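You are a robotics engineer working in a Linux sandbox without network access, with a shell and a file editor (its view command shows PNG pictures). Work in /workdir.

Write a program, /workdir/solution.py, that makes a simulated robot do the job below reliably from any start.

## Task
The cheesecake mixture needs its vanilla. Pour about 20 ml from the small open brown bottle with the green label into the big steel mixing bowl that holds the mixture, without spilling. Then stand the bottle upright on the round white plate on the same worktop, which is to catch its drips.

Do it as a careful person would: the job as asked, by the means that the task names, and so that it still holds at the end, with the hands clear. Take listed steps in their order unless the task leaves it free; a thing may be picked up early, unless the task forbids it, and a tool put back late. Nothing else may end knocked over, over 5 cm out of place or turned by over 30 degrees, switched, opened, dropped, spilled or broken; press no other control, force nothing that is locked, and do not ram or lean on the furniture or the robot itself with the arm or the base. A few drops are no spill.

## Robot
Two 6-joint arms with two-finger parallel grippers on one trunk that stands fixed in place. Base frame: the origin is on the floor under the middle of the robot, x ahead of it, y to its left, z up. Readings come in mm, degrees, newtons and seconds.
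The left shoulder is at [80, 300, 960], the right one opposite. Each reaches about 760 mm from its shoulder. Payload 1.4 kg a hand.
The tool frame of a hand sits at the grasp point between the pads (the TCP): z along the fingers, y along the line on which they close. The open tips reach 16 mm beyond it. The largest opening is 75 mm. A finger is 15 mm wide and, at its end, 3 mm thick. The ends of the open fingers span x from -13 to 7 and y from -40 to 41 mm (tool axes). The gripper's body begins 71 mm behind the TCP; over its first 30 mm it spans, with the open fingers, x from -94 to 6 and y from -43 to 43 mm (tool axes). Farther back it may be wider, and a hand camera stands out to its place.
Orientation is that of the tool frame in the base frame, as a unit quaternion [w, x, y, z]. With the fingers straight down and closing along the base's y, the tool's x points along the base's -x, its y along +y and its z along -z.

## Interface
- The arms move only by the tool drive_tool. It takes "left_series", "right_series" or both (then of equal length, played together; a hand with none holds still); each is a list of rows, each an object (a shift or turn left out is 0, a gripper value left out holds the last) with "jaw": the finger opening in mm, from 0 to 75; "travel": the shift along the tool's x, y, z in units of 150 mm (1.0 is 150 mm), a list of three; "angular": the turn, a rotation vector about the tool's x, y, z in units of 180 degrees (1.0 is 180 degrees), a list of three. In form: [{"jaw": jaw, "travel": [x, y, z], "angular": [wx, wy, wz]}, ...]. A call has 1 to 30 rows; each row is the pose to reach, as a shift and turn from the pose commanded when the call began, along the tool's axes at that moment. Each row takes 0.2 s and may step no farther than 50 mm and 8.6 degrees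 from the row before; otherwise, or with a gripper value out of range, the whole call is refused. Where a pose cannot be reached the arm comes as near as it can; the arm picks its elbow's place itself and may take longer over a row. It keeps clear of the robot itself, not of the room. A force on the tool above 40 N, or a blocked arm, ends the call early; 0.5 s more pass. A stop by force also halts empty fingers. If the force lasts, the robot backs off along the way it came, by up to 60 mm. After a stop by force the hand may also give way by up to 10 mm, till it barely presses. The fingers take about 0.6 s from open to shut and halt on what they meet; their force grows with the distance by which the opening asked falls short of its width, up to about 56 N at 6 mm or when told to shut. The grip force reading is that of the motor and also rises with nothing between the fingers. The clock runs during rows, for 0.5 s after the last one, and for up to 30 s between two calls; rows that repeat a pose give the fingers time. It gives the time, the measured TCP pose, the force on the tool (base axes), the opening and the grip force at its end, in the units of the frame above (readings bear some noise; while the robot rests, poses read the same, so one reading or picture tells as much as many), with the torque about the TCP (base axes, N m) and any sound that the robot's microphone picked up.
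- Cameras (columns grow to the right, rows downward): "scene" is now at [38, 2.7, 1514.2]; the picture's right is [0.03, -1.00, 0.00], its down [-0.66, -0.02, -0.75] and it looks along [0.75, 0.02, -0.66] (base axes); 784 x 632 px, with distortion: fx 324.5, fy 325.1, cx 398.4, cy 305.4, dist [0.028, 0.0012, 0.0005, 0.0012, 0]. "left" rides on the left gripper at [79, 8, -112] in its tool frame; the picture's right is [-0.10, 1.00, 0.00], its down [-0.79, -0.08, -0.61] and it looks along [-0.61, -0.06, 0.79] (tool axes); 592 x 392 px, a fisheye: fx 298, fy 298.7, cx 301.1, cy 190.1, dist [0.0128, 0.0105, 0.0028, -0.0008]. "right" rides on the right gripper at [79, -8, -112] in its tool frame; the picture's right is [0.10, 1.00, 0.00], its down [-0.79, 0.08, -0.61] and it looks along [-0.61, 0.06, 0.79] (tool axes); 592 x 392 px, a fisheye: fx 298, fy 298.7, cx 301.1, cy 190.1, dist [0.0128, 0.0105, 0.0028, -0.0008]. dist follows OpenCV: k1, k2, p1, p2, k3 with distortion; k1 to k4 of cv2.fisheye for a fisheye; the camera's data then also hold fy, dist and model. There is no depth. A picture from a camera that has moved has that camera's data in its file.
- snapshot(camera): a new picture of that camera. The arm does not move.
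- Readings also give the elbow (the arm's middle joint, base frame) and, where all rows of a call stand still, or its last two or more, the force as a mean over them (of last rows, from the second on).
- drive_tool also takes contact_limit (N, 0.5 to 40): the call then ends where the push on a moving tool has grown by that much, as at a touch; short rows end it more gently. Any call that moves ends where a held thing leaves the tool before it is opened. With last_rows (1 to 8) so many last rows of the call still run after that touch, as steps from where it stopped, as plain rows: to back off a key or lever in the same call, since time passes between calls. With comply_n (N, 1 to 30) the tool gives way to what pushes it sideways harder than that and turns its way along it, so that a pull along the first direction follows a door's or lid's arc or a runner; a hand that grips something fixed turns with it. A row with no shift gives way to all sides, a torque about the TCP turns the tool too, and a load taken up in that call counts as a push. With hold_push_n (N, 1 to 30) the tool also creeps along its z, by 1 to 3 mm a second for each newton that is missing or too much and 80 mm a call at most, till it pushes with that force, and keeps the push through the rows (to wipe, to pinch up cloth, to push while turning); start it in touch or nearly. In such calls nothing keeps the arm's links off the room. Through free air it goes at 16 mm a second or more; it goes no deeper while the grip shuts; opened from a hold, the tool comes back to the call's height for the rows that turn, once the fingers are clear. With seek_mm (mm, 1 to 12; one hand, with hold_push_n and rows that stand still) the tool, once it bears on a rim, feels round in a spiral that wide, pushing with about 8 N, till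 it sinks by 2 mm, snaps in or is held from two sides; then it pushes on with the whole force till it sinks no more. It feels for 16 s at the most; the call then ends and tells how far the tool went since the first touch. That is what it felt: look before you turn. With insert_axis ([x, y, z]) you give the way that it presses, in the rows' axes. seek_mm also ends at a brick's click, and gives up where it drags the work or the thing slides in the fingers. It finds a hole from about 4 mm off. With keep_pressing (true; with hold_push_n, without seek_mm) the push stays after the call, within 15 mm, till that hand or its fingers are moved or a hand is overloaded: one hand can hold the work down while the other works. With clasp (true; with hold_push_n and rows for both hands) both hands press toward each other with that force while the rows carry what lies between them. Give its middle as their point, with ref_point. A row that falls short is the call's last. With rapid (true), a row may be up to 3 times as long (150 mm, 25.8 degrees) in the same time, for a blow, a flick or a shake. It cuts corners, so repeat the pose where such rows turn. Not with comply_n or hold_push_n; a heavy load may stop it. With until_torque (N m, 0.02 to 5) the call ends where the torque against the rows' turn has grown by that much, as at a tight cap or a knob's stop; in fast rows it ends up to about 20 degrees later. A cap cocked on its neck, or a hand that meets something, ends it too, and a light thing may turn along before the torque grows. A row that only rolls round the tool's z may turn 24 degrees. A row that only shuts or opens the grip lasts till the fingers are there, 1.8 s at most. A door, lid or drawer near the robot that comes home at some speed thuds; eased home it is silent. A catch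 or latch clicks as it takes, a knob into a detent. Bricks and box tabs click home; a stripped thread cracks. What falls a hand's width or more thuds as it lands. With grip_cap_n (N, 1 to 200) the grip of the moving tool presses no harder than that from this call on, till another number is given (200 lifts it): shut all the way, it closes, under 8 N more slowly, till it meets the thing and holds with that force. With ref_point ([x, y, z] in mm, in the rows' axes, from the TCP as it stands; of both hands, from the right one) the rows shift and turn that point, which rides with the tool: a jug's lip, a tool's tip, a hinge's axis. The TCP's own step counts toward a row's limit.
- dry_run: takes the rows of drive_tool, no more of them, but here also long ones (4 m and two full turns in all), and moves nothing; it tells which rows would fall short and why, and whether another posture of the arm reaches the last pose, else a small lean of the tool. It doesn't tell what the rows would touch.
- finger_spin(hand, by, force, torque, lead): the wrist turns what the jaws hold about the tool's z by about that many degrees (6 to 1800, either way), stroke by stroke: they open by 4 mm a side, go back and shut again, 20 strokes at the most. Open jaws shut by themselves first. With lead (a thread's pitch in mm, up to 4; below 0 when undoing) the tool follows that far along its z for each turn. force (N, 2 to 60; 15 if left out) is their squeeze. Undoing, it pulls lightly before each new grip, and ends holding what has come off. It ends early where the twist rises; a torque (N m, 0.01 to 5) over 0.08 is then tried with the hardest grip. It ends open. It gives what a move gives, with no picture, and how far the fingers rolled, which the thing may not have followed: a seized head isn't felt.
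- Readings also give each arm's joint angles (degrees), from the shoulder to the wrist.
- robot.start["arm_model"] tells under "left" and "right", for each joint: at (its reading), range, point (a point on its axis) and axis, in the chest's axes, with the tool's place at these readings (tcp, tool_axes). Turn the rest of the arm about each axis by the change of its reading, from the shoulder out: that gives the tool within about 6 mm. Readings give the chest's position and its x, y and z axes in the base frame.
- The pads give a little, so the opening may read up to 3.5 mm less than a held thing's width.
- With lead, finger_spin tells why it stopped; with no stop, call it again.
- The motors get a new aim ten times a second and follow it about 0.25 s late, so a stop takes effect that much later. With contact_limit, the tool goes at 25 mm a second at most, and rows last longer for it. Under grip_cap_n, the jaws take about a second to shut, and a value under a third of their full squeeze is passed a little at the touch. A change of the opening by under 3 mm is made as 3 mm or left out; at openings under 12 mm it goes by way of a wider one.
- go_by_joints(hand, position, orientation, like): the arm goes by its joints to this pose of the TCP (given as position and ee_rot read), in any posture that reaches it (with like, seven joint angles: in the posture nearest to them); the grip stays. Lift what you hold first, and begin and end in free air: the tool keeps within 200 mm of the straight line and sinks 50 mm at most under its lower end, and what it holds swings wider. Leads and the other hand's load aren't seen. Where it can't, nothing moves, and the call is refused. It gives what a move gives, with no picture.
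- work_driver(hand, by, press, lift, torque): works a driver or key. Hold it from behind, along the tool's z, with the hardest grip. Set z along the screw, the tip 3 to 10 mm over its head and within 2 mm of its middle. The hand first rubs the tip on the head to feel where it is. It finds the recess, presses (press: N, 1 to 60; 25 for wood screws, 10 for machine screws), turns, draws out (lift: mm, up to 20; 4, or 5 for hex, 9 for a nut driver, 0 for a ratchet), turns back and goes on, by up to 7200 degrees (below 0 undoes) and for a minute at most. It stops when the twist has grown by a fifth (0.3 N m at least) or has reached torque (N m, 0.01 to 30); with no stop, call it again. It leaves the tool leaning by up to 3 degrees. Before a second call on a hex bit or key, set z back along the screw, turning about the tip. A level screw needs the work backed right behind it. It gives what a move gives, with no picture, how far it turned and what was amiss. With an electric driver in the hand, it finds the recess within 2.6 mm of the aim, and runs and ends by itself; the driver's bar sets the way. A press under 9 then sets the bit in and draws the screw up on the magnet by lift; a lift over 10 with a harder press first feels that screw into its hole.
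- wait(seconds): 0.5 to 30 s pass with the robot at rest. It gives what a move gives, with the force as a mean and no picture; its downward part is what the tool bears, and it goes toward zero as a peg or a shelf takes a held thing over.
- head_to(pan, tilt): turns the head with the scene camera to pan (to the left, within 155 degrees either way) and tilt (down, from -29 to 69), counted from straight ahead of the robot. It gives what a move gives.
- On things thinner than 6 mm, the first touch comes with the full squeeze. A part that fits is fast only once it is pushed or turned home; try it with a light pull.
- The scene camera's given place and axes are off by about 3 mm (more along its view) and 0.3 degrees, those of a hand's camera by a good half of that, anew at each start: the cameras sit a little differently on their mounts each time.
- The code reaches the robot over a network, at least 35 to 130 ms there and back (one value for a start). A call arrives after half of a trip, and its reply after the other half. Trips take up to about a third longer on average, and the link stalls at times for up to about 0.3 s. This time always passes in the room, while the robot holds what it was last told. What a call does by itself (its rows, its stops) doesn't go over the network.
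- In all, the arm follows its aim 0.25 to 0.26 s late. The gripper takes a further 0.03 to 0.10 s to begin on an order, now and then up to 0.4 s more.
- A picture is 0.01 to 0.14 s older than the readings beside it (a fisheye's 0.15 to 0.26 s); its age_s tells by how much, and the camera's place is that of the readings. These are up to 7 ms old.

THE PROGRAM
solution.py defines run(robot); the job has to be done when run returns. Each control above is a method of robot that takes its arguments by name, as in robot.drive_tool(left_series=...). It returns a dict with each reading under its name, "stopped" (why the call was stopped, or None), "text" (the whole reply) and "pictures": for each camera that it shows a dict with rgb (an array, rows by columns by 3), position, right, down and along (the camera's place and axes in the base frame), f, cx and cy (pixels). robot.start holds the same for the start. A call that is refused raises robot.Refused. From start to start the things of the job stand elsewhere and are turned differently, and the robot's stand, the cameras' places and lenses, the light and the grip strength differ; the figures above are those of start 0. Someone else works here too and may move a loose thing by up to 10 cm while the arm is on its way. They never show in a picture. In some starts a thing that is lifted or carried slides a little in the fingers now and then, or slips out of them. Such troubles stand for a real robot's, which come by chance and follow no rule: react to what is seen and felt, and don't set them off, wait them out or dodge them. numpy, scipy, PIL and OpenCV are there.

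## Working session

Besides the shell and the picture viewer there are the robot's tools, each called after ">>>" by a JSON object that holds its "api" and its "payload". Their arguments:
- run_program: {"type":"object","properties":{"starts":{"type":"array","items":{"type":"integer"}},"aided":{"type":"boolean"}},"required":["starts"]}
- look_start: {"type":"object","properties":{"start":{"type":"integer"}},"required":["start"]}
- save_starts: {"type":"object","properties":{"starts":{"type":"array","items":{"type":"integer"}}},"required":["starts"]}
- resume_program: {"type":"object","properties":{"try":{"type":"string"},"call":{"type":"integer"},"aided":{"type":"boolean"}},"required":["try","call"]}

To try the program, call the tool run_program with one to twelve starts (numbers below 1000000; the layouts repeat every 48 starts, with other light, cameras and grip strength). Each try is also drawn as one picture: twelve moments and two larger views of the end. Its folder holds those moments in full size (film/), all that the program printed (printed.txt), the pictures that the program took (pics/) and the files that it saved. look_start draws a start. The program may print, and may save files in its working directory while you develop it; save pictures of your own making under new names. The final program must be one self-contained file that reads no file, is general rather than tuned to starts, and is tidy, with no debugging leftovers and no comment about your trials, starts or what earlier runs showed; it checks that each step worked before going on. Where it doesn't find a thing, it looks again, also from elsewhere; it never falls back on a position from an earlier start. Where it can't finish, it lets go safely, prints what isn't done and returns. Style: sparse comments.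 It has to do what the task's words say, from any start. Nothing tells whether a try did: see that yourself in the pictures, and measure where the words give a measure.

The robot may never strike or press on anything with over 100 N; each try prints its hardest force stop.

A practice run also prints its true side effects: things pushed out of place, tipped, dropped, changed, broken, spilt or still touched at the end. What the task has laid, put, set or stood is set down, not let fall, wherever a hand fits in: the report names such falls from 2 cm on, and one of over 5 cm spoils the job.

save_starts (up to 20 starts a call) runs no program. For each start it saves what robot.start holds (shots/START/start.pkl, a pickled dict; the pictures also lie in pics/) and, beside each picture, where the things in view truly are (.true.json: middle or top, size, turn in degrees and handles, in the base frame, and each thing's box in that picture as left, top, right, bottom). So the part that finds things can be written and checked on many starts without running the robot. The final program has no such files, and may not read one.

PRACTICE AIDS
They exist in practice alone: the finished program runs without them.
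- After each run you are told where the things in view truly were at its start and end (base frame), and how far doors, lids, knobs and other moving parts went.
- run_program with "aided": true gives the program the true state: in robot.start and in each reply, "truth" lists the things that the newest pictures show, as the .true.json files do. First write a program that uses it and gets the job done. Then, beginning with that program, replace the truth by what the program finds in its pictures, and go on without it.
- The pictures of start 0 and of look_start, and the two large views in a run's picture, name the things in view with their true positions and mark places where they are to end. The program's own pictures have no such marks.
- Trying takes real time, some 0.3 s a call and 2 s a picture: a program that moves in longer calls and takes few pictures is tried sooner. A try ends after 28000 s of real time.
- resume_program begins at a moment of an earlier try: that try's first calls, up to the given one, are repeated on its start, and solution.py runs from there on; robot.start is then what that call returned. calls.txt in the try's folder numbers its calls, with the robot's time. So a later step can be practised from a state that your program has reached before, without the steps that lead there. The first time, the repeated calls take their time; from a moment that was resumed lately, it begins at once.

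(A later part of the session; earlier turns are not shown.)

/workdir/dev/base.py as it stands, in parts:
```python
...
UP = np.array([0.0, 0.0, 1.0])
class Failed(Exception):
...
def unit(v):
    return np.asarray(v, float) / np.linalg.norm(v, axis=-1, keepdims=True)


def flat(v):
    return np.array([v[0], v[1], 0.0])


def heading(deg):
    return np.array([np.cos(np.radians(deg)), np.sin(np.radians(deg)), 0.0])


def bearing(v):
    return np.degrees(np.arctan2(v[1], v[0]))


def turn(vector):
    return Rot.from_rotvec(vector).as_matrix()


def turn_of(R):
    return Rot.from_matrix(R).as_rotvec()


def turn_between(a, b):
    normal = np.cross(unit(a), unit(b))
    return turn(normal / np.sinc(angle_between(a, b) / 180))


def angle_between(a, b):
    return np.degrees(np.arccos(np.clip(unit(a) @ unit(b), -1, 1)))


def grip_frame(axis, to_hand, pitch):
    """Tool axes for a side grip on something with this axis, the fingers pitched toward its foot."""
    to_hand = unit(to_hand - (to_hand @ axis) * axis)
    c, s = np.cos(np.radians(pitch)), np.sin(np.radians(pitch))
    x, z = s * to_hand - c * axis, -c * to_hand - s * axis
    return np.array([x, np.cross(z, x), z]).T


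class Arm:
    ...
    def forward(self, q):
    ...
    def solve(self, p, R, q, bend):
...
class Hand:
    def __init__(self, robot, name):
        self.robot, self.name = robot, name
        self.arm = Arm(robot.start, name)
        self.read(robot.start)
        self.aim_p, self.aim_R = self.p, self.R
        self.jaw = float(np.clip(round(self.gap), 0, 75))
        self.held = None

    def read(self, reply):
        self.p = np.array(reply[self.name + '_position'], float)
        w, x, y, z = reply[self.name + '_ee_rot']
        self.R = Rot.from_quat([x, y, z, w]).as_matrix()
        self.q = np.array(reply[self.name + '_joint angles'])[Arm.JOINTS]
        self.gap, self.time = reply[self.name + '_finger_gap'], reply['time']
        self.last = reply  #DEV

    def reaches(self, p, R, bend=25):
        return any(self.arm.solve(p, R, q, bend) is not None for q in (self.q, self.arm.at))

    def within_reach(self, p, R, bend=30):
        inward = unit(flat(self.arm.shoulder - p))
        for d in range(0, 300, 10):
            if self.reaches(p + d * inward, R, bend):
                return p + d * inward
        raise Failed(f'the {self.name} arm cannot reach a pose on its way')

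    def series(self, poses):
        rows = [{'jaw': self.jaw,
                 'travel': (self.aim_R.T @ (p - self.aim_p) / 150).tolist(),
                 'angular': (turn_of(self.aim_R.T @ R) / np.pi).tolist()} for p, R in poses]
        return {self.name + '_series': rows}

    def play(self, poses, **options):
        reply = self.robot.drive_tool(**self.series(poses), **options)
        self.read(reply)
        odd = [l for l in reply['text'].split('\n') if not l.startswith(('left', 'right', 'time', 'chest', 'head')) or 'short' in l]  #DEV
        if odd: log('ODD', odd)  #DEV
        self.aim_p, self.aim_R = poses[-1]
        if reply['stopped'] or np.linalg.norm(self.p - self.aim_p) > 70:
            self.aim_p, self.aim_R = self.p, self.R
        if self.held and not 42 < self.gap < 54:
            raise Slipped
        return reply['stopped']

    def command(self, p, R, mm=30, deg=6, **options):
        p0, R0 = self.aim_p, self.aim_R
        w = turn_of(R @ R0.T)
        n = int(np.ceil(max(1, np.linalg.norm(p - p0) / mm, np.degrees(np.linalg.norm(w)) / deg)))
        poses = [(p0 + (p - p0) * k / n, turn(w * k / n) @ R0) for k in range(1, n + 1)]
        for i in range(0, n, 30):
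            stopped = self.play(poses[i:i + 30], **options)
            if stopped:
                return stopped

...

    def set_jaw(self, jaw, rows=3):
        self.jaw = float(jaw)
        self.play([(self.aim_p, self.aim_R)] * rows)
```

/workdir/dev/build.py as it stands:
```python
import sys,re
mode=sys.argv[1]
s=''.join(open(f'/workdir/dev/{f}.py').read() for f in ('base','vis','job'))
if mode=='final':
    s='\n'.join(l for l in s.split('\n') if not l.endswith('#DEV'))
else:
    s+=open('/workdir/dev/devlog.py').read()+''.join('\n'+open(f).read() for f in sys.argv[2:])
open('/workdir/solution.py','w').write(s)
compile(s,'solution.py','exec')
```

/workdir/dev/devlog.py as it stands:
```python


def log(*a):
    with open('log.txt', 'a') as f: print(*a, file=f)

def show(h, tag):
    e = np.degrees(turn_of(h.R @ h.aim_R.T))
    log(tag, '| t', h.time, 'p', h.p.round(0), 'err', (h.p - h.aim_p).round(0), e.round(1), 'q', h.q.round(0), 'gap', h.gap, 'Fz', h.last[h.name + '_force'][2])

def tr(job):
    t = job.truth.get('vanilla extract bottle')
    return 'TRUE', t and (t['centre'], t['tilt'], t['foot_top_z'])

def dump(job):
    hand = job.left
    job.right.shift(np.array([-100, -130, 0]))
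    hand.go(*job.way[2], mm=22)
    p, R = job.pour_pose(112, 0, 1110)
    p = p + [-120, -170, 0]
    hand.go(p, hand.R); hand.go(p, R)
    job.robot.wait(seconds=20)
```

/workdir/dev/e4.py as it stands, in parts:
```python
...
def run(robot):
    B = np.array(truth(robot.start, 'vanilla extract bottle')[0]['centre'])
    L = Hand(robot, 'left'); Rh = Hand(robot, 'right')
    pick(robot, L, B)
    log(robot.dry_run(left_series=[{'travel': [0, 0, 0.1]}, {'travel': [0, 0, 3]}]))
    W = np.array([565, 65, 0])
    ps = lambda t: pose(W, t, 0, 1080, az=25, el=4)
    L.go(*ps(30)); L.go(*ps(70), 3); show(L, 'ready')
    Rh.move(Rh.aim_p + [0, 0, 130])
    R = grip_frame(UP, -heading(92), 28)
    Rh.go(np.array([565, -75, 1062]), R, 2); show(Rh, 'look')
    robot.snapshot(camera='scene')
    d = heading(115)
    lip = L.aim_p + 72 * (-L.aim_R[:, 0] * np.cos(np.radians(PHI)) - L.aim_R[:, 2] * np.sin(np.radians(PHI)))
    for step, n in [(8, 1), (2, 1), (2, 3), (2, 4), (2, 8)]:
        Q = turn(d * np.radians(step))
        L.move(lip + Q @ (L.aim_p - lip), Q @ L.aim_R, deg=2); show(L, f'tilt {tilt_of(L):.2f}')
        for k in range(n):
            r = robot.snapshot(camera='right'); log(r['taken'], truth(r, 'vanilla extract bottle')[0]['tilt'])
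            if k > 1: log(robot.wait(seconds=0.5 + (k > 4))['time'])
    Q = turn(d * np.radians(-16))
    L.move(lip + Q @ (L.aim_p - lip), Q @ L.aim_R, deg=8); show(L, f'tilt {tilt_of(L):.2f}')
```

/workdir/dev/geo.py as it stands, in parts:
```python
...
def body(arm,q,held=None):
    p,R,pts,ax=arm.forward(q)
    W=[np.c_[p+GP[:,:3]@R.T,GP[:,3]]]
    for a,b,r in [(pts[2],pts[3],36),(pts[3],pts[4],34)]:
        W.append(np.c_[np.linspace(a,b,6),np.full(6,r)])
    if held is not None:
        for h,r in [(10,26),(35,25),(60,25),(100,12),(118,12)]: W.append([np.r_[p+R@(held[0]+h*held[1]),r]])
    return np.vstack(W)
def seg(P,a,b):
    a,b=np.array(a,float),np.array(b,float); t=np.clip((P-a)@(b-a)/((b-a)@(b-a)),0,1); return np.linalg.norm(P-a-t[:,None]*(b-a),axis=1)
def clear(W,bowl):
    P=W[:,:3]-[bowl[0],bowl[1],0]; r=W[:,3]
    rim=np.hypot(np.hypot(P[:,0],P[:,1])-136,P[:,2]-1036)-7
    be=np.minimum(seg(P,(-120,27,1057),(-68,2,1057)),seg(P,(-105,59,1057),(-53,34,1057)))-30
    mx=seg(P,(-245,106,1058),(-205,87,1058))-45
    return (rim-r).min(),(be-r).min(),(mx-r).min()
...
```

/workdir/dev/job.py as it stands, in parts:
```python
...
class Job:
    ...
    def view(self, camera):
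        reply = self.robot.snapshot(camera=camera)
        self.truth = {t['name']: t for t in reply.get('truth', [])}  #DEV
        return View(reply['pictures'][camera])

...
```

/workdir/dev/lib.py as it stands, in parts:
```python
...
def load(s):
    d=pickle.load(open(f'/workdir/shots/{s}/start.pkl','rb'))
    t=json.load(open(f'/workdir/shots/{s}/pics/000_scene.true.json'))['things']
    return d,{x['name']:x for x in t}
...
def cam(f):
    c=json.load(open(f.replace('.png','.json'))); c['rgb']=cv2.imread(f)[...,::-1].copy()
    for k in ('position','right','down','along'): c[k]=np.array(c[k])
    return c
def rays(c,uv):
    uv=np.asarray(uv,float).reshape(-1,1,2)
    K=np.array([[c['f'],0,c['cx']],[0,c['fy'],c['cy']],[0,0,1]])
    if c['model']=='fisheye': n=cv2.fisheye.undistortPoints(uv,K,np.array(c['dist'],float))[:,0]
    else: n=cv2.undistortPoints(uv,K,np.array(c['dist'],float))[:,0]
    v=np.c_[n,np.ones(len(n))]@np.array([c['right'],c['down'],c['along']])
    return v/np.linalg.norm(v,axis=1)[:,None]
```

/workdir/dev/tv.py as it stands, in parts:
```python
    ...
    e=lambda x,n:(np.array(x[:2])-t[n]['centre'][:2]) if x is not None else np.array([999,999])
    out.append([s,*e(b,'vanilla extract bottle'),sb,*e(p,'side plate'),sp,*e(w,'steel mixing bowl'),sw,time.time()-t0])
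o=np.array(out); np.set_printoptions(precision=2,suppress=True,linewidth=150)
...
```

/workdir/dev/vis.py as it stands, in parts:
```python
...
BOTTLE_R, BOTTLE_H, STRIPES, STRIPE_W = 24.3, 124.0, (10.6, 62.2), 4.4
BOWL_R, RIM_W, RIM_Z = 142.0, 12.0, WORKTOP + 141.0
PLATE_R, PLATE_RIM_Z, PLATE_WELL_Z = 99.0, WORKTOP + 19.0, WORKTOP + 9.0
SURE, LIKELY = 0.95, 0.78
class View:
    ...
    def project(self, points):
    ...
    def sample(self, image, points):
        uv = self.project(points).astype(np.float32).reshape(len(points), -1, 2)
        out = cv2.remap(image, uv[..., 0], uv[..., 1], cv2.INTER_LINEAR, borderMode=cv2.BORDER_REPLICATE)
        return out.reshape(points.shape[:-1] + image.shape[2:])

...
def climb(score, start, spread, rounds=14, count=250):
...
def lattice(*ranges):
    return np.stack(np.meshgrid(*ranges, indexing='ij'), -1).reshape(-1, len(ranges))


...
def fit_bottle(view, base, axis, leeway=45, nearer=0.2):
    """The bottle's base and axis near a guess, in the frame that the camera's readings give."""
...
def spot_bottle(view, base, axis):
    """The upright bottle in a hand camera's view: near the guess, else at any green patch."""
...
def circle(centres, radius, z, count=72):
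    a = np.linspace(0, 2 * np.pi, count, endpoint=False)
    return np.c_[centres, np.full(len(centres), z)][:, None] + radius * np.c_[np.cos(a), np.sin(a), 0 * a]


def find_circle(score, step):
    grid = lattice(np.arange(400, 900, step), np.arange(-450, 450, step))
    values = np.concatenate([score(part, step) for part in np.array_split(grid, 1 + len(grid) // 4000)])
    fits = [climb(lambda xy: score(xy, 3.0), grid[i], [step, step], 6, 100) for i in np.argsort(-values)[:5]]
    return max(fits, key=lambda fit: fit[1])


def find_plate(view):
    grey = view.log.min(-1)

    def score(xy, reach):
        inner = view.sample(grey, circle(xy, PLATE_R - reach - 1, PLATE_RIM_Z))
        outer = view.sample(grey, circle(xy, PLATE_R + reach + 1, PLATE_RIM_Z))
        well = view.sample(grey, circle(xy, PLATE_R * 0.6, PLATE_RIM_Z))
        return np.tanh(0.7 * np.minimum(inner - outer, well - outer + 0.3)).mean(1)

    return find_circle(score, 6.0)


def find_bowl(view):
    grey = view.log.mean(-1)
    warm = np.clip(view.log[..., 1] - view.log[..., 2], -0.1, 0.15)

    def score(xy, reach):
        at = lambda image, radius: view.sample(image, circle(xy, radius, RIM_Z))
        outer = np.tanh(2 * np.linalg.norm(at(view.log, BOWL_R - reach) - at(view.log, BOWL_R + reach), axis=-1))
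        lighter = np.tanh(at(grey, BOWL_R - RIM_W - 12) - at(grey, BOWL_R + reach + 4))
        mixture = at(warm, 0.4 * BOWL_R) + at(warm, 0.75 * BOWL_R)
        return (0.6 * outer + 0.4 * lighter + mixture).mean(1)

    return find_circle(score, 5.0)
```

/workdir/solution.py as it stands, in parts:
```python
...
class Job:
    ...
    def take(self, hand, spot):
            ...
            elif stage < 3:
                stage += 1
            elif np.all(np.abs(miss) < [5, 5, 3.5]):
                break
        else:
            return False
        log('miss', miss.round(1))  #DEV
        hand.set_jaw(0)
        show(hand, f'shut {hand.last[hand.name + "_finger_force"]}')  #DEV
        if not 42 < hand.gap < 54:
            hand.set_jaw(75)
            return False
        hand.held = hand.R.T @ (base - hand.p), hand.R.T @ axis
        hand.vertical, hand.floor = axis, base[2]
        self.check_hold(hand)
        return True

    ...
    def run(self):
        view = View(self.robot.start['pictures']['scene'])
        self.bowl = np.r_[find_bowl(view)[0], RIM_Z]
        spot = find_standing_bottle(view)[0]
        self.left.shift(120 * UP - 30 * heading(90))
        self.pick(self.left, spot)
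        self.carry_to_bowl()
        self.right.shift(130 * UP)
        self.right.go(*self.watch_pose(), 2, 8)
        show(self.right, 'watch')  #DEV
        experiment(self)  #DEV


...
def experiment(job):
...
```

View /tmp/a.png

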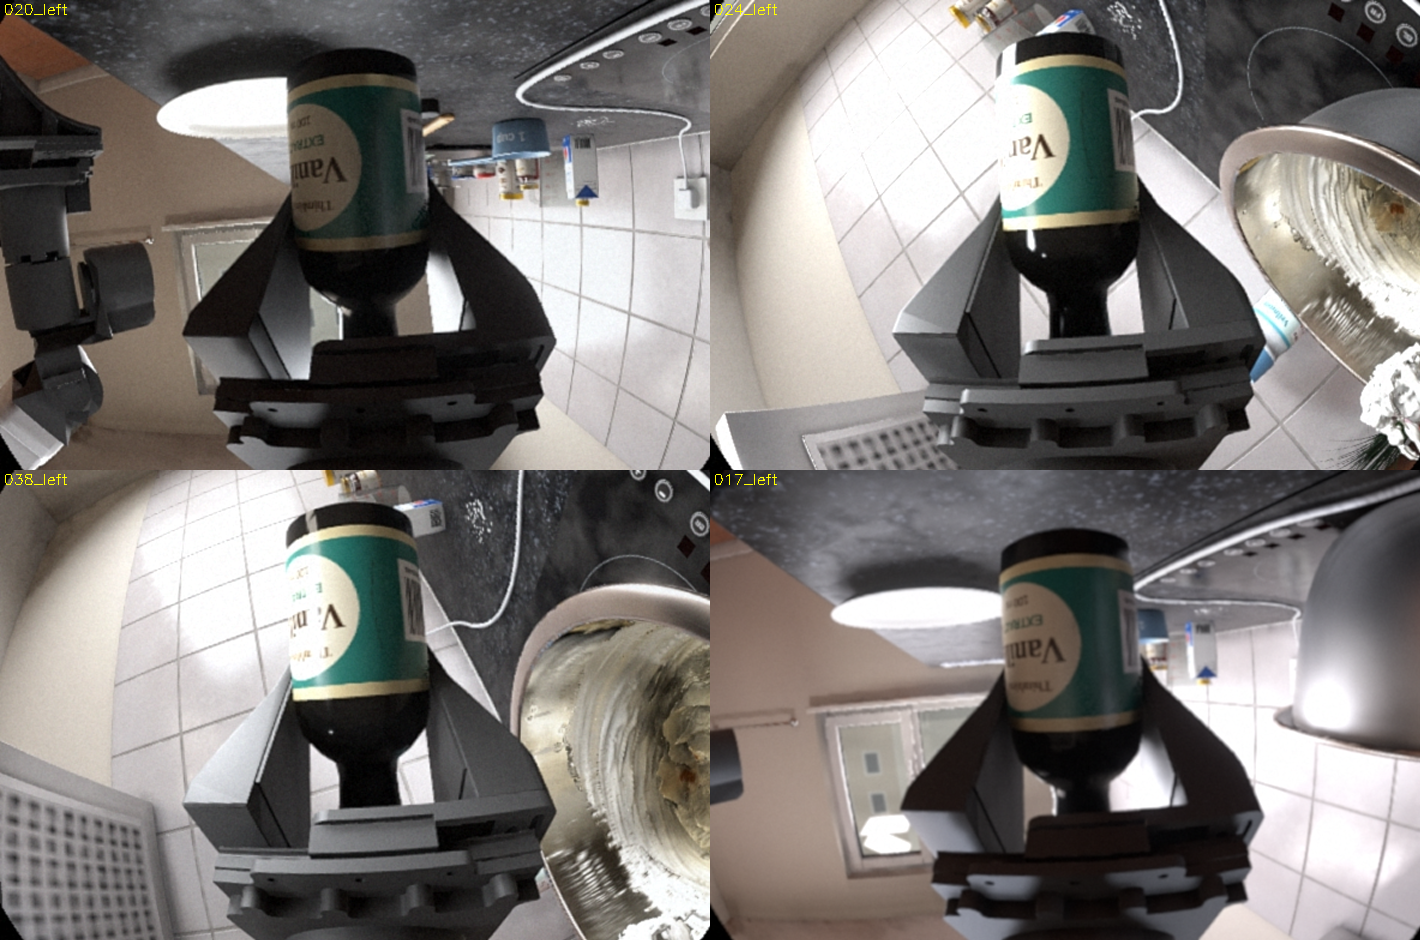

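```bash
cd /workdir && cat > /tmp/cap.py <<'E'
import numpy as np
def cap(tilt,R=22,rn=7,top=74,neck=92,H=124,b=4):
    z=np.linspace(b,H,600); r=np.where(z<top,R,np.where(z>neck,rn,rn+(R-rn)*np.sqrt(np.clip(1-((z-top)/(neck-top))**2,0,1))))
    t=np.radians(tilt); u=(-rn*np.sin(t)+(H-z)*np.cos(t))/np.sin(t); c=np.clip(u/r,-1,1)
    return np.trapezoid(r*r*(np.pi/2+np.arcsin(c)+c*np.sqrt(1-c*c)),z)/1000
T=np.arange(50,100,0.05)
for kw in (dict(),dict(rn=8),dict(R=21,rn=7)):
    V=np.array([cap(t,**kw) for t in T]); print(kw,'full',cap(1,**kw).round())
    for f in (45,55,60,65,70,75,80,90,100,110):
        a=np.interp(-f,-V,T); b=np.interp(-(f-20),-V,T); print('  ',f,a.round(1),(b-a).round(2),end=';')
    print()
E
python3 /tmp/cap.py
cat > /tmp/r.py <<'E'
import sys,glob,time,json; sys.path.insert(0,'/workdir/dev')
from lib import cam
exec(open('/workdir/dev/base.py').read()+open('/workdir/dev/vis.py').read())
def fit_rim(view, guess):
    h,w=view.log.shape[:2]
    inside=np.zeros((h,w),np.float32); inside[4:-4,4:-4]=1
    pink=view.log[...,0]-view.log[...,1]
    a=np.linspace(0,2*np.pi,90,endpoint=False); ring=np.c_[np.cos(a),np.sin(a),0*a]
    def score(reach):
        def f(x):
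            lean=np.radians(x[:,3:])
            r=ring[None]+(lean@ring[:,:2].T)[...,None]*UP
            at=lambda im,rad: view.sample(im,(guess+x[:,:3])[:,None]+rad*r)
            band=at(pink,BOWL_R-RIM_W/2)
            hue=np.tanh(8*(band-at(pink,BOWL_R-RIM_W-reach-3)))+np.tanh(8*(band-at(pink,BOWL_R+reach+3)))
            edge=sum(np.tanh(1.5*np.linalg.norm(at(view.log,e-reach)-at(view.log,e+reach),axis=-1)) for e in (BOWL_R,BOWL_R-RIM_W))
            seen=at(inside,BOWL_R)
            return ((hue+edge)*seen).sum(1)/(seen.sum(1)+15)-0.002*np.square(x[:,3:]).sum(1)
        return f
    span=np.arange(-120,121,6.)
    grid=lattice(span,span,np.arange(-24,49,8.),[0],[0])
    values=np.concatenate([score(4)(p) for p in np.array_split(grid,1+len(grid)//2000)])
    fits=[climb(score(3),grid[i],[5,5,5,2,2],8,150) for i in np.argsort(-values)[:5]]
    x=max(fits,key=lambda f:f[1])[0]
    x,v=climb(score(1.5),x,[2,2,2,1,1],8,150)
    return x,v,[round(f[1],2) for f in fits]
ims=[]
for f,b in [('008_start8/pics/024_left.png',(649,231)),('008_start8/pics/038_left.png',(649,231)),('008_start8/pics/082_left.png',(649,231))]+[(g[14:],(720,302)) for g in sorted(glob.glob('/workdir/runs/008_start0/pics/*left.png'))[-8:-5]]:
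    c=cam('/workdir/runs/'+f); v=View(c); t=time.time(); g=np.r_[b,RIM_Z]
    x,val,fs=fit_rim(v,g); print(f,x.round(1),round(val,2),fs,round(time.time()-t,1))
    a=np.linspace(0,2*np.pi,120); ring=np.c_[np.cos(a),np.sin(a),0*a]; r=ring+(ring[:,:2]@np.radians(x[3:]))[:,None]*UP
    im=c['rgb'][...,::-1].copy()
    for rad in (142,130):
        for u in v.project(g+x[:3]+rad*r): cv2.circle(im,tuple(int(round(k)) for k in u),1,(0,255,0),-1)
    ims.append(im[:,300:])
cv2.imwrite('/tmp/a.png',np.hstack(ims))
E
python3 /tmp/r.py
```

```text
{} full 132.0
   45 88.5 4.26;   55 86.5 4.03;   60 85.6 3.96;   65 84.6 3.92;   70 83.6 3.89;   75 82.6 3.89;   80 81.7 3.9;   90 79.6 3.99;   100 77.5 4.21;   110 74.8 4.88;
{'rn': 8} full 134.0
   45 87.8 4.24;   55 85.8 4.01;   60 84.9 3.95;   65 83.9 3.9;   70 82.9 3.88;   75 82.0 3.87;   80 81.0 3.88;   90 79.0 3.97;   100 76.8 4.19;   110 74.1 4.89;
{'R': 21, 'rn': 7} full 121.0
   45 87.5 4.36;   55 85.5 4.16;   60 84.5 4.11;   65 83.4 4.08;   70 82.4 4.07;   75 81.4 4.09;   80 80.3 4.14;   90 78.1 4.35;   100 75.3 5.04;   110 70.6 7.48;
008_start8/pics/024_left.png [13.2  9.1 -5.4  2.1 -1.7] 0.9 [np.float64(1.24), np.float64(1.25), np.float64(1.25), np.float64(1.24), np.float64(1.23)] 1.0
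008_start8/pics/038_left.png [16.1  8.3  0.3  1.  -1.3] 1.13 [np.float64(1.35), np.float64(1.36), np.float64(1.35), np.float64(1.27), np.float64(1.35)] 1.1
008_start8/pics/082_left.png [-10.    2.3  18.    0.1  -1.8] 1.09 [np.float64(1.21), np.float64(1.23), np.float64(1.22), np.float64(1.2), np.float64(1.24)] 1.0
008_start0/pics/021_left.png [-7.5 -6.2  0.7  0.2 -5.5] 0.77 [np.float64(0.91), np.float64(0.91), np.float64(1.0), np.float64(0.95), np.float64(1.04)] 1.1
008_start0/pics/037_left.png [-18.4 -35.9 -37.3   0.1  -0.7] 0.69 [np.float64(0.91), np.float64(0.93), np.float64(0.92), np.float64(0.95), np.float64(0.93)] 1.1
008_start0/pics/042_left.png [ 37.3   7.3 -20.2   1.2  -2.4] 0.87 [np.float64(1.13), np.float64(1.14), np.float64(1.13), np.float64(1.13), np.float64(1.14)] 1.1
```

View /tmp/a.png

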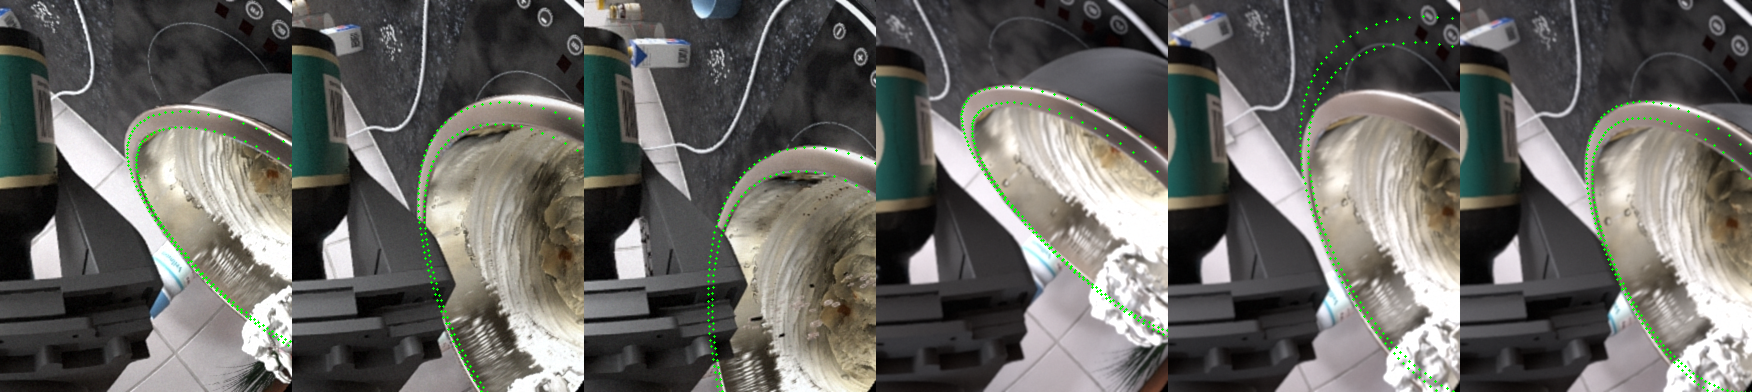

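```bash
cd /workdir
python3 - <<'E'
s=open('/workdir/dev/base.py').read()
old=s[s.index("    def play(self"):s.index("    def command(self")]
new='''    def play(self, poses, **options):
        lead, twist = self.aim_p - self.p, self.aim_R @ self.R.T
        reply = self.robot.drive_tool(**self.series(poses), **options)
        self.read(reply)
        odd = [l for l in reply['text'].split('\\n') if not l.startswith(('left', 'right', 'time', 'chest', 'head')) or 'short' in l]  #DEV
        if odd: log('ODD', odd)  #DEV
        if reply['stopped']:
            self.aim_p, self.aim_R = self.p, self.R
        elif 'out of reach' in reply['text']:
            self.aim_p, self.aim_R = self.p + lead, twist @ self.R
        else:
            self.aim_p, self.aim_R = poses[-1]
        if self.held and not 42 < self.gap < 54:
            raise Slipped
        if reply['stopped']:
            raise Failed(f'the {self.name} arm was stopped: {reply["stopped"]}')
        return 'out of reach' not in reply['text']

'''
s=s.replace(old,new)
old=s[s.index("    def command(self"):s.index("    def set_jaw(self")]
new='''    def command(self, p, R, mm=30, deg=6):
        p0, R0 = self.aim_p, self.aim_R
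        w = turn_of(R @ R0.T)
        n = int(np.ceil(max(1, np.linalg.norm(p - p0) / mm, np.degrees(np.linalg.norm(w)) / deg)))
        poses = [(p0 + (p - p0) * k / n, turn(w * k / n) @ R0) for k in range(1, n + 1)]
        return all(self.play(poses[i:i + 30]) for i in range(0, n, 30))

    def shift(self, by, **pace):
        return self.command(self.aim_p + by, self.aim_R, **pace)

    def go(self, p, R, tries=1, near=4, **pace):
        """Bring the read pose to p, R; the command leads it by the sag and friction seen so far."""
        for attempt in range(tries):
            if attempt and np.linalg.norm(p - self.p) < near and np.linalg.norm(turn_of(R @ self.R.T)) < 0.025:
                break
            self.command(p + self.aim_p - self.p, self.aim_R @ self.R.T @ R, **pace)

    def bottle(self):
        return self.p + self.R @ self.held[0], self.R @ self.held[1]

'''
s=s.replace(old,new)
s=s.replace("def __init__(self, robot, name):\n        self.robot, self.name = robot, name\n","def __init__(self, robot, name, pitch, height, short):\n        self.robot, self.name = robot, name\n        self.pitch, self.height, self.short = pitch, height, short\n")
s=s.replace("        self.held = None\n","        self.held = None\n        self.rest = self.p + 110 * UP, self.R\n")
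s=s.replace("def reaches(self, p, R, bend=25)","def reaches(self, p, R, bend=30)").replace("def within_reach(self, p, R, bend=30)","def within_reach(self, p, R, bend=35)")
open('/workdir/dev/base.py','w').write(s)
E
cat > dev/job.py <<'E'
POUR_BEARING, LIP_OFFSET, POUR_Z = 118.0, np.array([-18.0, -74.0, 0.0]), RIM_Z + 107.0
HEAD_POSES = [(0, 42), (15, 48), (-15, 48), (0, 32)]


class Job:
    def __init__(self, robot):
        self.robot = robot
        # The pouring grip is flat and shallow, so that the lower finger stays out of the stream.
        self.left = Hand(robot, 'left', pitch=21, height=64, short=7)
        self.right = Hand(robot, 'right', pitch=26, height=60, short=3)

    def view(self, camera):
        reply = self.robot.snapshot(camera=camera)
        self.truth = {t['name']: t for t in reply.get('truth', [])}  #DEV
        return View(reply['pictures'][camera])

    def locate(self, finder, least, name, view=None):
        for pose in [None] + HEAD_POSES:
            if pose:
                self.robot.head_to(pan=pose[0], tilt=pose[1])
            place, score = finder(self.view('scene') if pose or not view else view)
            log('locate', name, pose, None if place is None else place.round(), round(score, 2))  #DEV
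            if score > least:
                return place
        raise Failed(f'the {name} was not found')

    def approach_direction(self, hand, spot):
        straight = bearing(spot - hand.arm.shoulder)
        to_bowl = flat(self.bowl - spot)
        if np.linalg.norm(to_bowl) < BOWL_R + 110:
            straight += np.clip(bearing(to_bowl) - straight, -25, 25)
        return heading(straight)

    def take(self, hand, spot):
        ahead, base, axis = self.approach_direction(hand, spot), spot, UP
        stages = [(135, 105, 48), (100, 40, 30), (60, 10, hand.pitch), (hand.short, 0, hand.pitch)]
        stage = 0
        for _ in range(14):
            back, above, pitch = stages[stage]
            R = grip_frame(axis, -ahead, pitch)
            p = base + (hand.height + above) * axis - back * ahead
            if stage == 0:
                p = hand.within_reach(p, R)
            hand.go(p, R, mm=30 if stage < 2 else 14)
            seen, seen_axis, score = spot_bottle(self.view(hand.name), base, axis)
            show(hand, f'take {stage} seen {(seen - base).round(1)} {np.degrees(seen_axis[:2]).round(1)} {score:.2f}')  #DEV
            if score < LIKELY:
                return False
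            moved = np.linalg.norm(seen - base)
            base, axis = seen, seen_axis
            miss = grip_frame(axis, -ahead, 0).T @ (base + hand.height * axis - hand.short * ahead - hand.p)
            slant = angle_between(hand.R[:, 2], -axis) - (90 - hand.pitch)
            if moved > 45:
                ahead = self.approach_direction(hand, base)
                if stage:
                    hand.shift(-60 * flat(hand.R[:, 2]) + 40 * UP)
                stage = 0
            elif stage < 3:
                stage += 1
            elif np.all(np.abs(miss) < [4, 5, 3]) and abs(slant) < 2:
                break
        else:
            return False
        log('miss', miss.round(1), round(slant, 1))  #DEV
        hand.set_jaw(0)
        show(hand, f'shut {hand.last[hand.name + "_finger_force"]}')  #DEV
        if not 42 < hand.gap < 54:
            return False
        hand.held = hand.R.T @ (base - hand.p), hand.R.T @ axis
        self.check_hold(hand)
        base, hand.vertical = hand.bottle()
        hand.offset, hand.taken_from = base - spot, spot
        return True

    def check_hold(self, hand):
        base, axis, score = fit_bottle(self.view(hand.name), *hand.bottle(), 24, 0.08)
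        if score > LIKELY:
            hand.held = hand.R.T @ (base - hand.p), hand.R.T @ axis
        log('hold', round(score, 2), 'h', (-hand.held[0] @ hand.held[1]).round(1), 'pitch', np.degrees(np.arcsin(-hand.held[1][2])).round(1), 'lip', (hand.held[0] + BOTTLE_H * hand.held[1]).round(1), 'read', (hand.bottle()[0] + 62 * hand.bottle()[1]).round(), tr(self))  #DEV
        return score > LIKELY

    def let_go(self, hand):
        hand.held = None
        hand.set_jaw(75)
        back = -unit(flat(hand.R[:, 2]))
        hand.shift(45 * back + 6 * UP, mm=15)
        show(hand, 'backed')  #DEV
        R = grip_frame(UP, back, 48)
        hand.go(hand.within_reach(hand.p + 85 * back + 105 * UP, R), R)

    def pick(self, hand, spot):
        for _ in range(5):
            try:
                if self.take(hand, spot):
                    p, R = hand.p, hand.R
                    hand.shift(50 * UP + 8 * unit(flat(R[:, 2])), mm=12)
                    show(hand, 'lift')  #DEV
                    hand.go(hand.within_reach(p + 55 * UP, R), R, mm=15)
                    show(hand, 'lift')  #DEV
                    self.check_hold(hand)
                    return
            except Slipped:
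                show(hand, 'slipped')  #DEV
            self.let_go(hand)
            hand.go(*hand.rest)
            spot = self.locate(find_standing_bottle, 0.5, 'bottle')
        raise Failed('the bottle could not be picked up')

    def pour_pose(self, tilt, back=0.0, z=POUR_Z):
        """The pose of the left hand that holds the lip over the bowl, or so far short of it."""
        toward, t = heading(POUR_BEARING), np.radians(tilt)
        axis = UP * np.cos(t) + toward * np.sin(t)
        base, held_axis = self.left.held
        R = grip_frame(axis, heading(POUR_BEARING + 90), self.left.pitch)
        R = turn_between(R @ held_axis, axis) @ R
        lip = self.bowl + LIP_OFFSET - back * toward
        p = lip - R @ (base + BOTTLE_H * held_axis)
        return np.r_[p[:2], z], R

    def to_reading(self, p, R):
        shoulder = self.left.arm.shoulder
        return shoulder + self.bend @ (p - shoulder), self.bend @ R

    def measure_bend(self):
        """The turn about the shoulder from where the held bottle is seen to where the readings put it."""
        hand, view = self.left, self.view('scene')
        base, axis = hand.bottle()
        read = base + np.mean(STRIPES) * axis
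        shoulder = hand.arm.shoulder
        guess = shoulder + self.bend.T @ (read - shoulder)
        base, axis, score = fit_bottle(view, guess - np.mean(STRIPES) * axis, axis, 48, 0.02)
        ray = unit(base + np.mean(STRIPES) * axis - view.eye)
        along = ray @ (shoulder - view.eye)
        reach = along ** 2 + np.sum((read - shoulder) ** 2) - np.sum((shoulder - view.eye) ** 2)
        seen = view.eye + ray * (along + np.sqrt(max(reach, 0)))
        log('bend', round(score, 2), 'seen-read', (seen - read).round(1), 'centre', (seen + 25.6 * axis).round(0), 'tilt', angle_between(axis, UP).round(1), 'read', angle_between(hand.bottle()[1], UP).round(1), tr(self))  #DEV
        if score < LIKELY or np.linalg.norm(seen - read) > 75:
            return False
        self.bend = turn_between(seen - shoulder, read - shoulder)
        return True

    def carry_to_bowl(self):
        hand = self.left
        self.bend = turn(np.radians(1.5) * heading(bearing(self.bowl - hand.arm.shoulder) - 90))
        self.way = [(hand.p, hand.R)]
        for tilt, back, z in [(25, 140, RIM_Z + 50), (55, 70, POUR_Z)]:
            p, R = self.to_reading(*self.pour_pose(tilt, back, z))
            p = hand.within_reach(p, R)
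            hand.go(p, R, mm=22, deg=5)
            self.way.append((p, R))
            show(hand, 'way')  #DEV
        self.check_hold(hand)
        self.measure_bend()
        hand.go(*self.to_reading(*self.pour_pose(66)), 2, 8, mm=15, deg=3)
        show(hand, 'over')  #DEV
        self.measure_bend()
        hand.go(*self.to_reading(*self.pour_pose(68)), 2, 5, mm=15, deg=3)
        show(hand, 'over')  #DEV

    def carry_back(self):
        for p, R in self.way[::-1]:
            self.left.go(p, R, mm=22, deg=5)
            show(self.left, 'back')  #DEV

    def standing_pose(self, hand, spot, above):
        """The pose that holds the bottle upright so far over a spot."""
        base, axis = hand.held
        R = grip_frame(hand.vertical, -self.approach_direction(hand, spot), hand.pitch)
        R = turn_between(R @ axis, hand.vertical) @ R
        return spot + hand.offset + above * UP - R @ base, R

    def hover(self, hand, spot):
        p, R = self.standing_pose(hand, spot, 45)
        hand.go(hand.within_reach(p, R, 25), R, mm=22, deg=5)
        show(hand, 'hover')  #DEV
        self.check_hold(hand)

    def set_down(self, hand, spot):
        hand.go(*self.standing_pose(hand, spot, 28), 2, mm=12, deg=3)
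        for _ in range(14):  #DEV
            hand.shift(-5 * UP)  #DEV
            show(hand, f'down {hand.bottle()[0][2] - hand.offset[2] - spot[2]:.1f} {tr2(hand)}')  #DEV
            if hand.aim_p[2] - hand.p[2] < -10: break  #DEV
        self.let_go(hand)
        hand.go(*hand.rest)

    def run(self):
        view = View(self.robot.start['pictures']['scene'])
        self.bowl = self.locate(find_bowl, 0.6, 'bowl', view)
        spot = self.locate(find_standing_bottle, 0.5, 'bottle', view)
        self.left.go(*self.left.rest)
        self.pick(self.left, spot)
        self.locate(find_bowl, 0., 'bowl')  #DEV
        self.carry_to_bowl()
        experiment(self)  #DEV
        self.carry_back()
        self.hover(self.left, self.left.taken_from)
        self.set_down(self.left, self.left.taken_from)
        self.right.go(*self.right.rest)
        self.pick(self.right, self.locate(find_standing_bottle, 0.5, 'bottle'))
        plate = self.locate(find_plate, 0.3, 'plate')
        self.hover(self.right, plate)
        self.locate(find_plate, 0., 'plate')  #DEV
        self.set_down(self.right, plate)
        self.locate(lambda v: find_standing_bottle(v, PLATE_WELL_Z), 0.0, 'bottle')  #DEV


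def run(robot):
    Job(robot).run()
E
python3 - <<'E'
s=open('/workdir/dev/vis.py').read()
s=s.replace("def find_circle(score, step):","def find_circle(score, step, z):").replace("    return max(fits, key=lambda fit: fit[1])\n\n\ndef find_plate","    xy, value = max(fits, key=lambda fit: fit[1])\n    return np.r_[xy, z], value\n\n\ndef find_plate")
s=s.replace("find_circle(score, 6.0)","find_circle(score, 6.0, PLATE_WELL_Z)").replace("find_circle(score, 5.0)","find_circle(score, 5.0, RIM_Z)")
open('/workdir/dev/vis.py','w').write(s)
s=open('/workdir/dev/devlog.py').read()
s=s[:s.index('def dump')]+'''def tr2(h):
    t = [x for x in h.last.get('truth', []) if 'extract' in x['name']]
    return t and (t[0]['centre'], t[0]['tilt'], t[0]['foot_top_z'][0])
'''
open('/workdir/dev/devlog.py','w').write(s)
E
cat > dev/mock.py <<'E'
"""Kinematic mock: runs solution.py with true places instead of vision, reports clearances."""
import sys, json, pickle, numpy as np
__name__='x'
exec(open('/workdir/dev/geo.py').read())
src=open('/workdir/solution.py').read()
def one(s,verbose=False):
    d=pickle.load(open(f'/workdir/shots/{s}/start.pkl','rb'))
    T={x['name']:np.array(x['centre'],float) for x in json.load(open(f'/workdir/shots/{s}/pics/000_scene.true.json'))['things']}
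    G={}; exec(src,G); bowl=T['steel mixing bowl']; plate=T['side plate']
    W=dict(base=np.r_[T['vanilla extract bottle'][:2],900.],axis=UP,tag='start'); worst={}; notes=[]
    def note(k,v):
        if v<worst.get(k,(1e9,))[0]: worst[k]=(round(v),W['tag'])
    class R_:
        start=d
        def __init__(s):
            s.arm={h:Arm(d,h) for h in('left','right')}; s.q={h:s.arm[h].at.copy() for h in s.arm}; s.aim={h:s.arm[h].forward(s.q[h])[:2] for h in s.arm}; s.held={h:None for h in s.arm}; s.t=0
        def reply(s,text=''):
            r=dict(time=s.t,stopped=None,text=text,pictures={})
            for h in s.arm:
                p,R=s.arm[h].forward(s.q[h])[:2]; x,y,z,w=Rot.from_matrix(R).as_quat()
                r[h+'_position']=p;r[h+'_ee_rot']=[w,x,y,z];r[h+'_joint angles']=np.insert(s.q[h],2,0);r[h+'_finger_gap']=48 if s.held[h] else 75;r[h+'_finger_force']=0;r[h+'_force']=[0,0,0]
            return r
        def wait(s,seconds): s.t+=seconds; return s.reply()
        def drive_tool(s,**k):
            h='left' if 'left_series' in k else 'right'; p0,R0=s.aim[h]; o='right' if h=='left' else 'left'
            for row in k[h+'_series']:
                p=p0+R0@np.array(row['travel'])*150; R=R0@turn(np.array(row['angular'])*np.pi); pp=p.copy()
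                if s.held[h]:
                    b=p+R@s.held[h][0]; fl=909 if np.linalg.norm((b-plate)[:2])<90 else 900
                    pp[2]+=max(0,fl-b[2])
                q=s.arm[h].solve(pp,R,s.q[h],14)
                if q is None: notes.append(('unreach',h,W['tag'])); return s.reply('out of reach')
                s.q[h]=q; s.aim[h]=p,R; s.t+=.2; p=pp
                if row['jaw']<40 and not s.held[h]: s.held[h]=R.T@(W['base']-p),R.T@W['axis']
                if row['jaw']>60: s.held[h]=None
                if s.held[h]: W['base'],W['axis']=p+R@s.held[h][0],R@s.held[h][1]
                B=body(s.arm[h],q,s.held[h]); rim,be,mx=clear(B,bowl); note('rim',rim);note('beat',be);note('mix',mx);note('elbow',q[2])
                P=B[:,:3]-[bowl[0],bowl[1],0]; low=P[:,2]<1030
                if low.any(): note('wall',(np.hypot(P[low,0],P[low,1])-np.interp(P[low,2],[900,950,1030],[85,120,132])-B[low,3]).min())
                B0=body(s.arm[h],q); on=np.hypot(*(B0[:,:2]-plate[:2]).T)<99+B0[:,3]
                if on.any(): note('plate',(B0[on,2]-B0[on,3]).min()-919)
                O=body(s.arm[o],s.q[o]); note('arms',(np.linalg.norm(B[:,None,:3]-O[None,:,:3],axis=-1)-B[:,None,3]-O[None,:,3]).min())
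                if not s.held[h] and np.linalg.norm(p-W['base']-62*UP)>110: note('bottle',(seg(B0[:,:3],W['base'],W['base']+110*UP)-B0[:,3]-24).min())
            s.t+=.5; return s.reply()
    def lg(*a):
        if verbose: print(*a)
    def show(h,tag): W['tag']=h.name[0]+':'+' '.join(tag.split()[:2 if tag.startswith('take') else 1]); lg(tag,h.p.round(),h.q.round())
    class V: eye=np.array([38,3,1514.])
    G.update(log=lg,show=show,View=lambda p:V,tr=lambda j:'',experiment=lambda j:None,find_bowl=lambda v:(np.r_[bowl[:2],1041],1),find_plate=lambda v:(np.r_[plate[:2],909],1),
      find_standing_bottle=lambda v,f=900:(W['base'].copy(),1),spot_bottle=lambda *a:(W['base'],W['axis'],1.2),fit_bottle=lambda *a:(W['base'],W['axis'],1.2))
    G['Job'].view=lambda s,c:V
    def pour(job):
        for t in (80,92,60): job.left.go(*job.to_reading(*job.pour_pose(t))); W['tag']='pour'
    G['Job'].pour=pour; G['experiment']=pour
    try: G['run'](R_())
    except Exception as e: notes.append(repr(e))
    lim=dict(rim=35,beat=25,mix=35,wall=25,plate=8,arms=40,bottle=25,elbow=30)
    print(s,'end',np.linalg.norm((W['base']-plate)[:2]).round(),{k:v for k,v in worst.items() if v[0]<lim[k] or verbose},notes[:3])
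for s in (map(int,sys.argv[1:]) if sys.argv[1:] else range(48)): one(s,len(sys.argv)==2)
E
echo "" > /tmp/empty.py; python3 dev/build.py dev && time python3 dev/mock.py
```

```text
0 end 0.0 {} []
1 end 0.0 {'rim': (28, 'l:lift'), 'mix': (30, 'l:backed'), 'arms': (37, 'r:take 3')} []
2 end 0.0 {'mix': (30, 'start')} [('unreach', 'left', 'start'), ('unreach', 'left', 'l:backed')]
3 end 0.0 {'mix': (-8, 'l:backed')} []
4 end 0.0 {'mix': (29, 'l:backed')} []
5 end 0.0 {'mix': (-8, 'l:backed')} []
6 end 0.0 {'mix': (6, 'l:backed')} []
7 end 0.0 {'mix': (30, 'start')} [('unreach', 'left', 'start'), ('unreach', 'left', 'l:backed')]
8 end 0.0 {'mix': (-7, 'l:backed')} []
9 end 0.0 {'mix': (28, 'start')} []
10 end 0.0 {'mix': (5, 'l:backed')} []
11 end 0.0 {'mix': (4, 'start')} []
12 end 0.0 {} []
13 end 0.0 {'mix': (30, 'start')} [('unreach', 'left', 'start'), ('unreach', 'left', 'l:backed')]
14 end 0.0 {'mix': (29, 'l:backed')} []
15 end 0.0 {'mix': (29, 'start')} []
16 end 0.0 {'mix': (30, 'start')} [('unreach', 'left', 'start'), ('unreach', 'left', 'l:backed'), ('unreach', 'right', 'l:backed')]
17 end 0.0 {'mix': (5, 'start')} []
18 end 0.0 {} []
19 end 0.0 {} []
20 end 0.0 {'mix': (4, 'start')} []
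21 end 0.0 {'mix': (28, 'start')} []
22 end 0.0 {'mix': (28, 'start')} []
23 end 0.0 {} []
24 end 0.0 {'rim': (28, 'l:lift'), 'mix': (-9, 'l:backed')} []
25 end 0.0 {'mix': (-8, 'start')} []
26 end 0.0 {'mix': (28, 'start')} [('unreach', 'left', 'l:backed')]
27 end 0.0 {} []
28 end 0.0 {'mix': (28, 'start')} []
29 end 0.0 {'mix': (28, 'l:backed')} []
30 end 0.0 {'mix': (28, 'l:backed')} []
31 end 0.0 {'rim': (17, 'l:back'), 'mix': (28, 'start'), 'arms': (26, 'r:take 2')} []
32 end 0.0 {'mix': (3, 'l:backed')} []
33 end 0.0 {} []
34 end 0.0 {'mix': (28, 'l:backed')} []
35 end 0.0 {'mix': (6, 'l:backed')} []
36 end 0.0 {'mix': (5, 'l:backed')} []
37 end 0.0 {'mix': (30, 'l:backed')} []
38 end 0.0 {'mix': (31, 'start')} [('unreach', 'left', 'start'), ('unreach', 'left', 'l:backed')]
39 end 0.0 {'rim': (33, 'l:back'), 'mix': (29, 'start')} []
40 end 0.0 {'mix': (4, 'start')} []
41 end 0.0 {'mix': (-8, 'l:backed')} []
42 end 0.0 {'mix': (28, 'start')} []
43 end 0.0 {'mix': (30, 'start')} []
44 end 0.0 {'mix': (4, 'l:backed')} []
45 end 0.0 {'mix': (29, 'l:backed')} []
46 end 0.0 {'mix': (30, 'l:backed')} []
47 end 0.0 {'mix': (5, 'l:backed')} []
real	0m14.820s
user	0m14.614s
sys	0m0.191s
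```

```bash
cd /workdir && python3 - <<'E'
import sys; sys.path.insert(0,'dev')
from lib import *
from collections import Counter
C=Counter()
for s in range(48):
    d,t=load(s); C[(tuple(np.round(t['steel mixing bowl']['centre'][:2])),tuple(np.round(np.array(d['left_position'])/10)*10),tuple(np.round(np.array(d['right_position'])/10)*10))]+=1
for k,v in sorted(C.items()): print(np.array(k[0]),np.array(k[1]),np.array(k[2]),v)
c=cam('runs/008_start0/pics/022_scene.png')
for px in [(170,400),(200,403),(328,385),(437,385),(545,270),(250,408)]:
    pass
for px in [(170+190/2,150+(985-540)/2),(170+310/2,150+(945-540)/2),(170+535/2,150+(1008-540)/2),(170+740/2,150+(790-540)/2),(170+50/2,150+(1070-540)/2)]:
    r=rays(c,px)[0]; p=c['position']+r*(900-c['position'][2])/r[2]; print(px,p.round(),(p[:2]-[720,302]).round())
E
```

```text
[649. 231.] [300. 240. 880.] [ 400. -300.  880.] 2
[649. 231.] [300. 240. 890.] [ 390. -300.  880.] 1
[649. 231.] [300. 240. 890.] [ 400. -300.  880.] 2
[649. 231.] [300. 250. 880.] [ 400. -300.  880.] 1
[649. 302.] [310. 300. 880.] [ 390. -300.  880.] 2
[649. 302.] [310. 300. 880.] [ 400. -300.  880.] 8
[649. 302.] [310. 300. 890.] [ 400. -300.  880.] 1
[685. 266.] [380. 220. 890.] [ 400. -300.  880.] 4
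[685. 266.] [390. 220. 880.] [ 390. -300.  880.] 1
[685. 266.] [390. 220. 890.] [ 390. -300.  880.] 1
[685. 266.] [390. 220. 890.] [ 400. -300.  880.] 17
[685. 266.] [390. 220. 890.] [ 400. -300.  890.] 1
[720. 302.] [310. 300. 880.] [ 390. -300.  880.] 1
[720. 302.] [310. 300. 880.] [ 400. -300.  880.] 3
[720. 302.] [310. 300. 890.] [ 400. -300.  880.] 3
(265.0, 372.5) [490. 326. 900.] [-230.   24.]
(325.0, 352.5) [553. 200. 900.] [-167. -102.]
(437.5, 384.0) [470. -71. 900.] [-250. -373.]
(540.0, 275.0) [ 893. -419.  900.] [ 173. -721.]
(195.0, 415.0) [381. 432. 900.] [-339.  130.]
```

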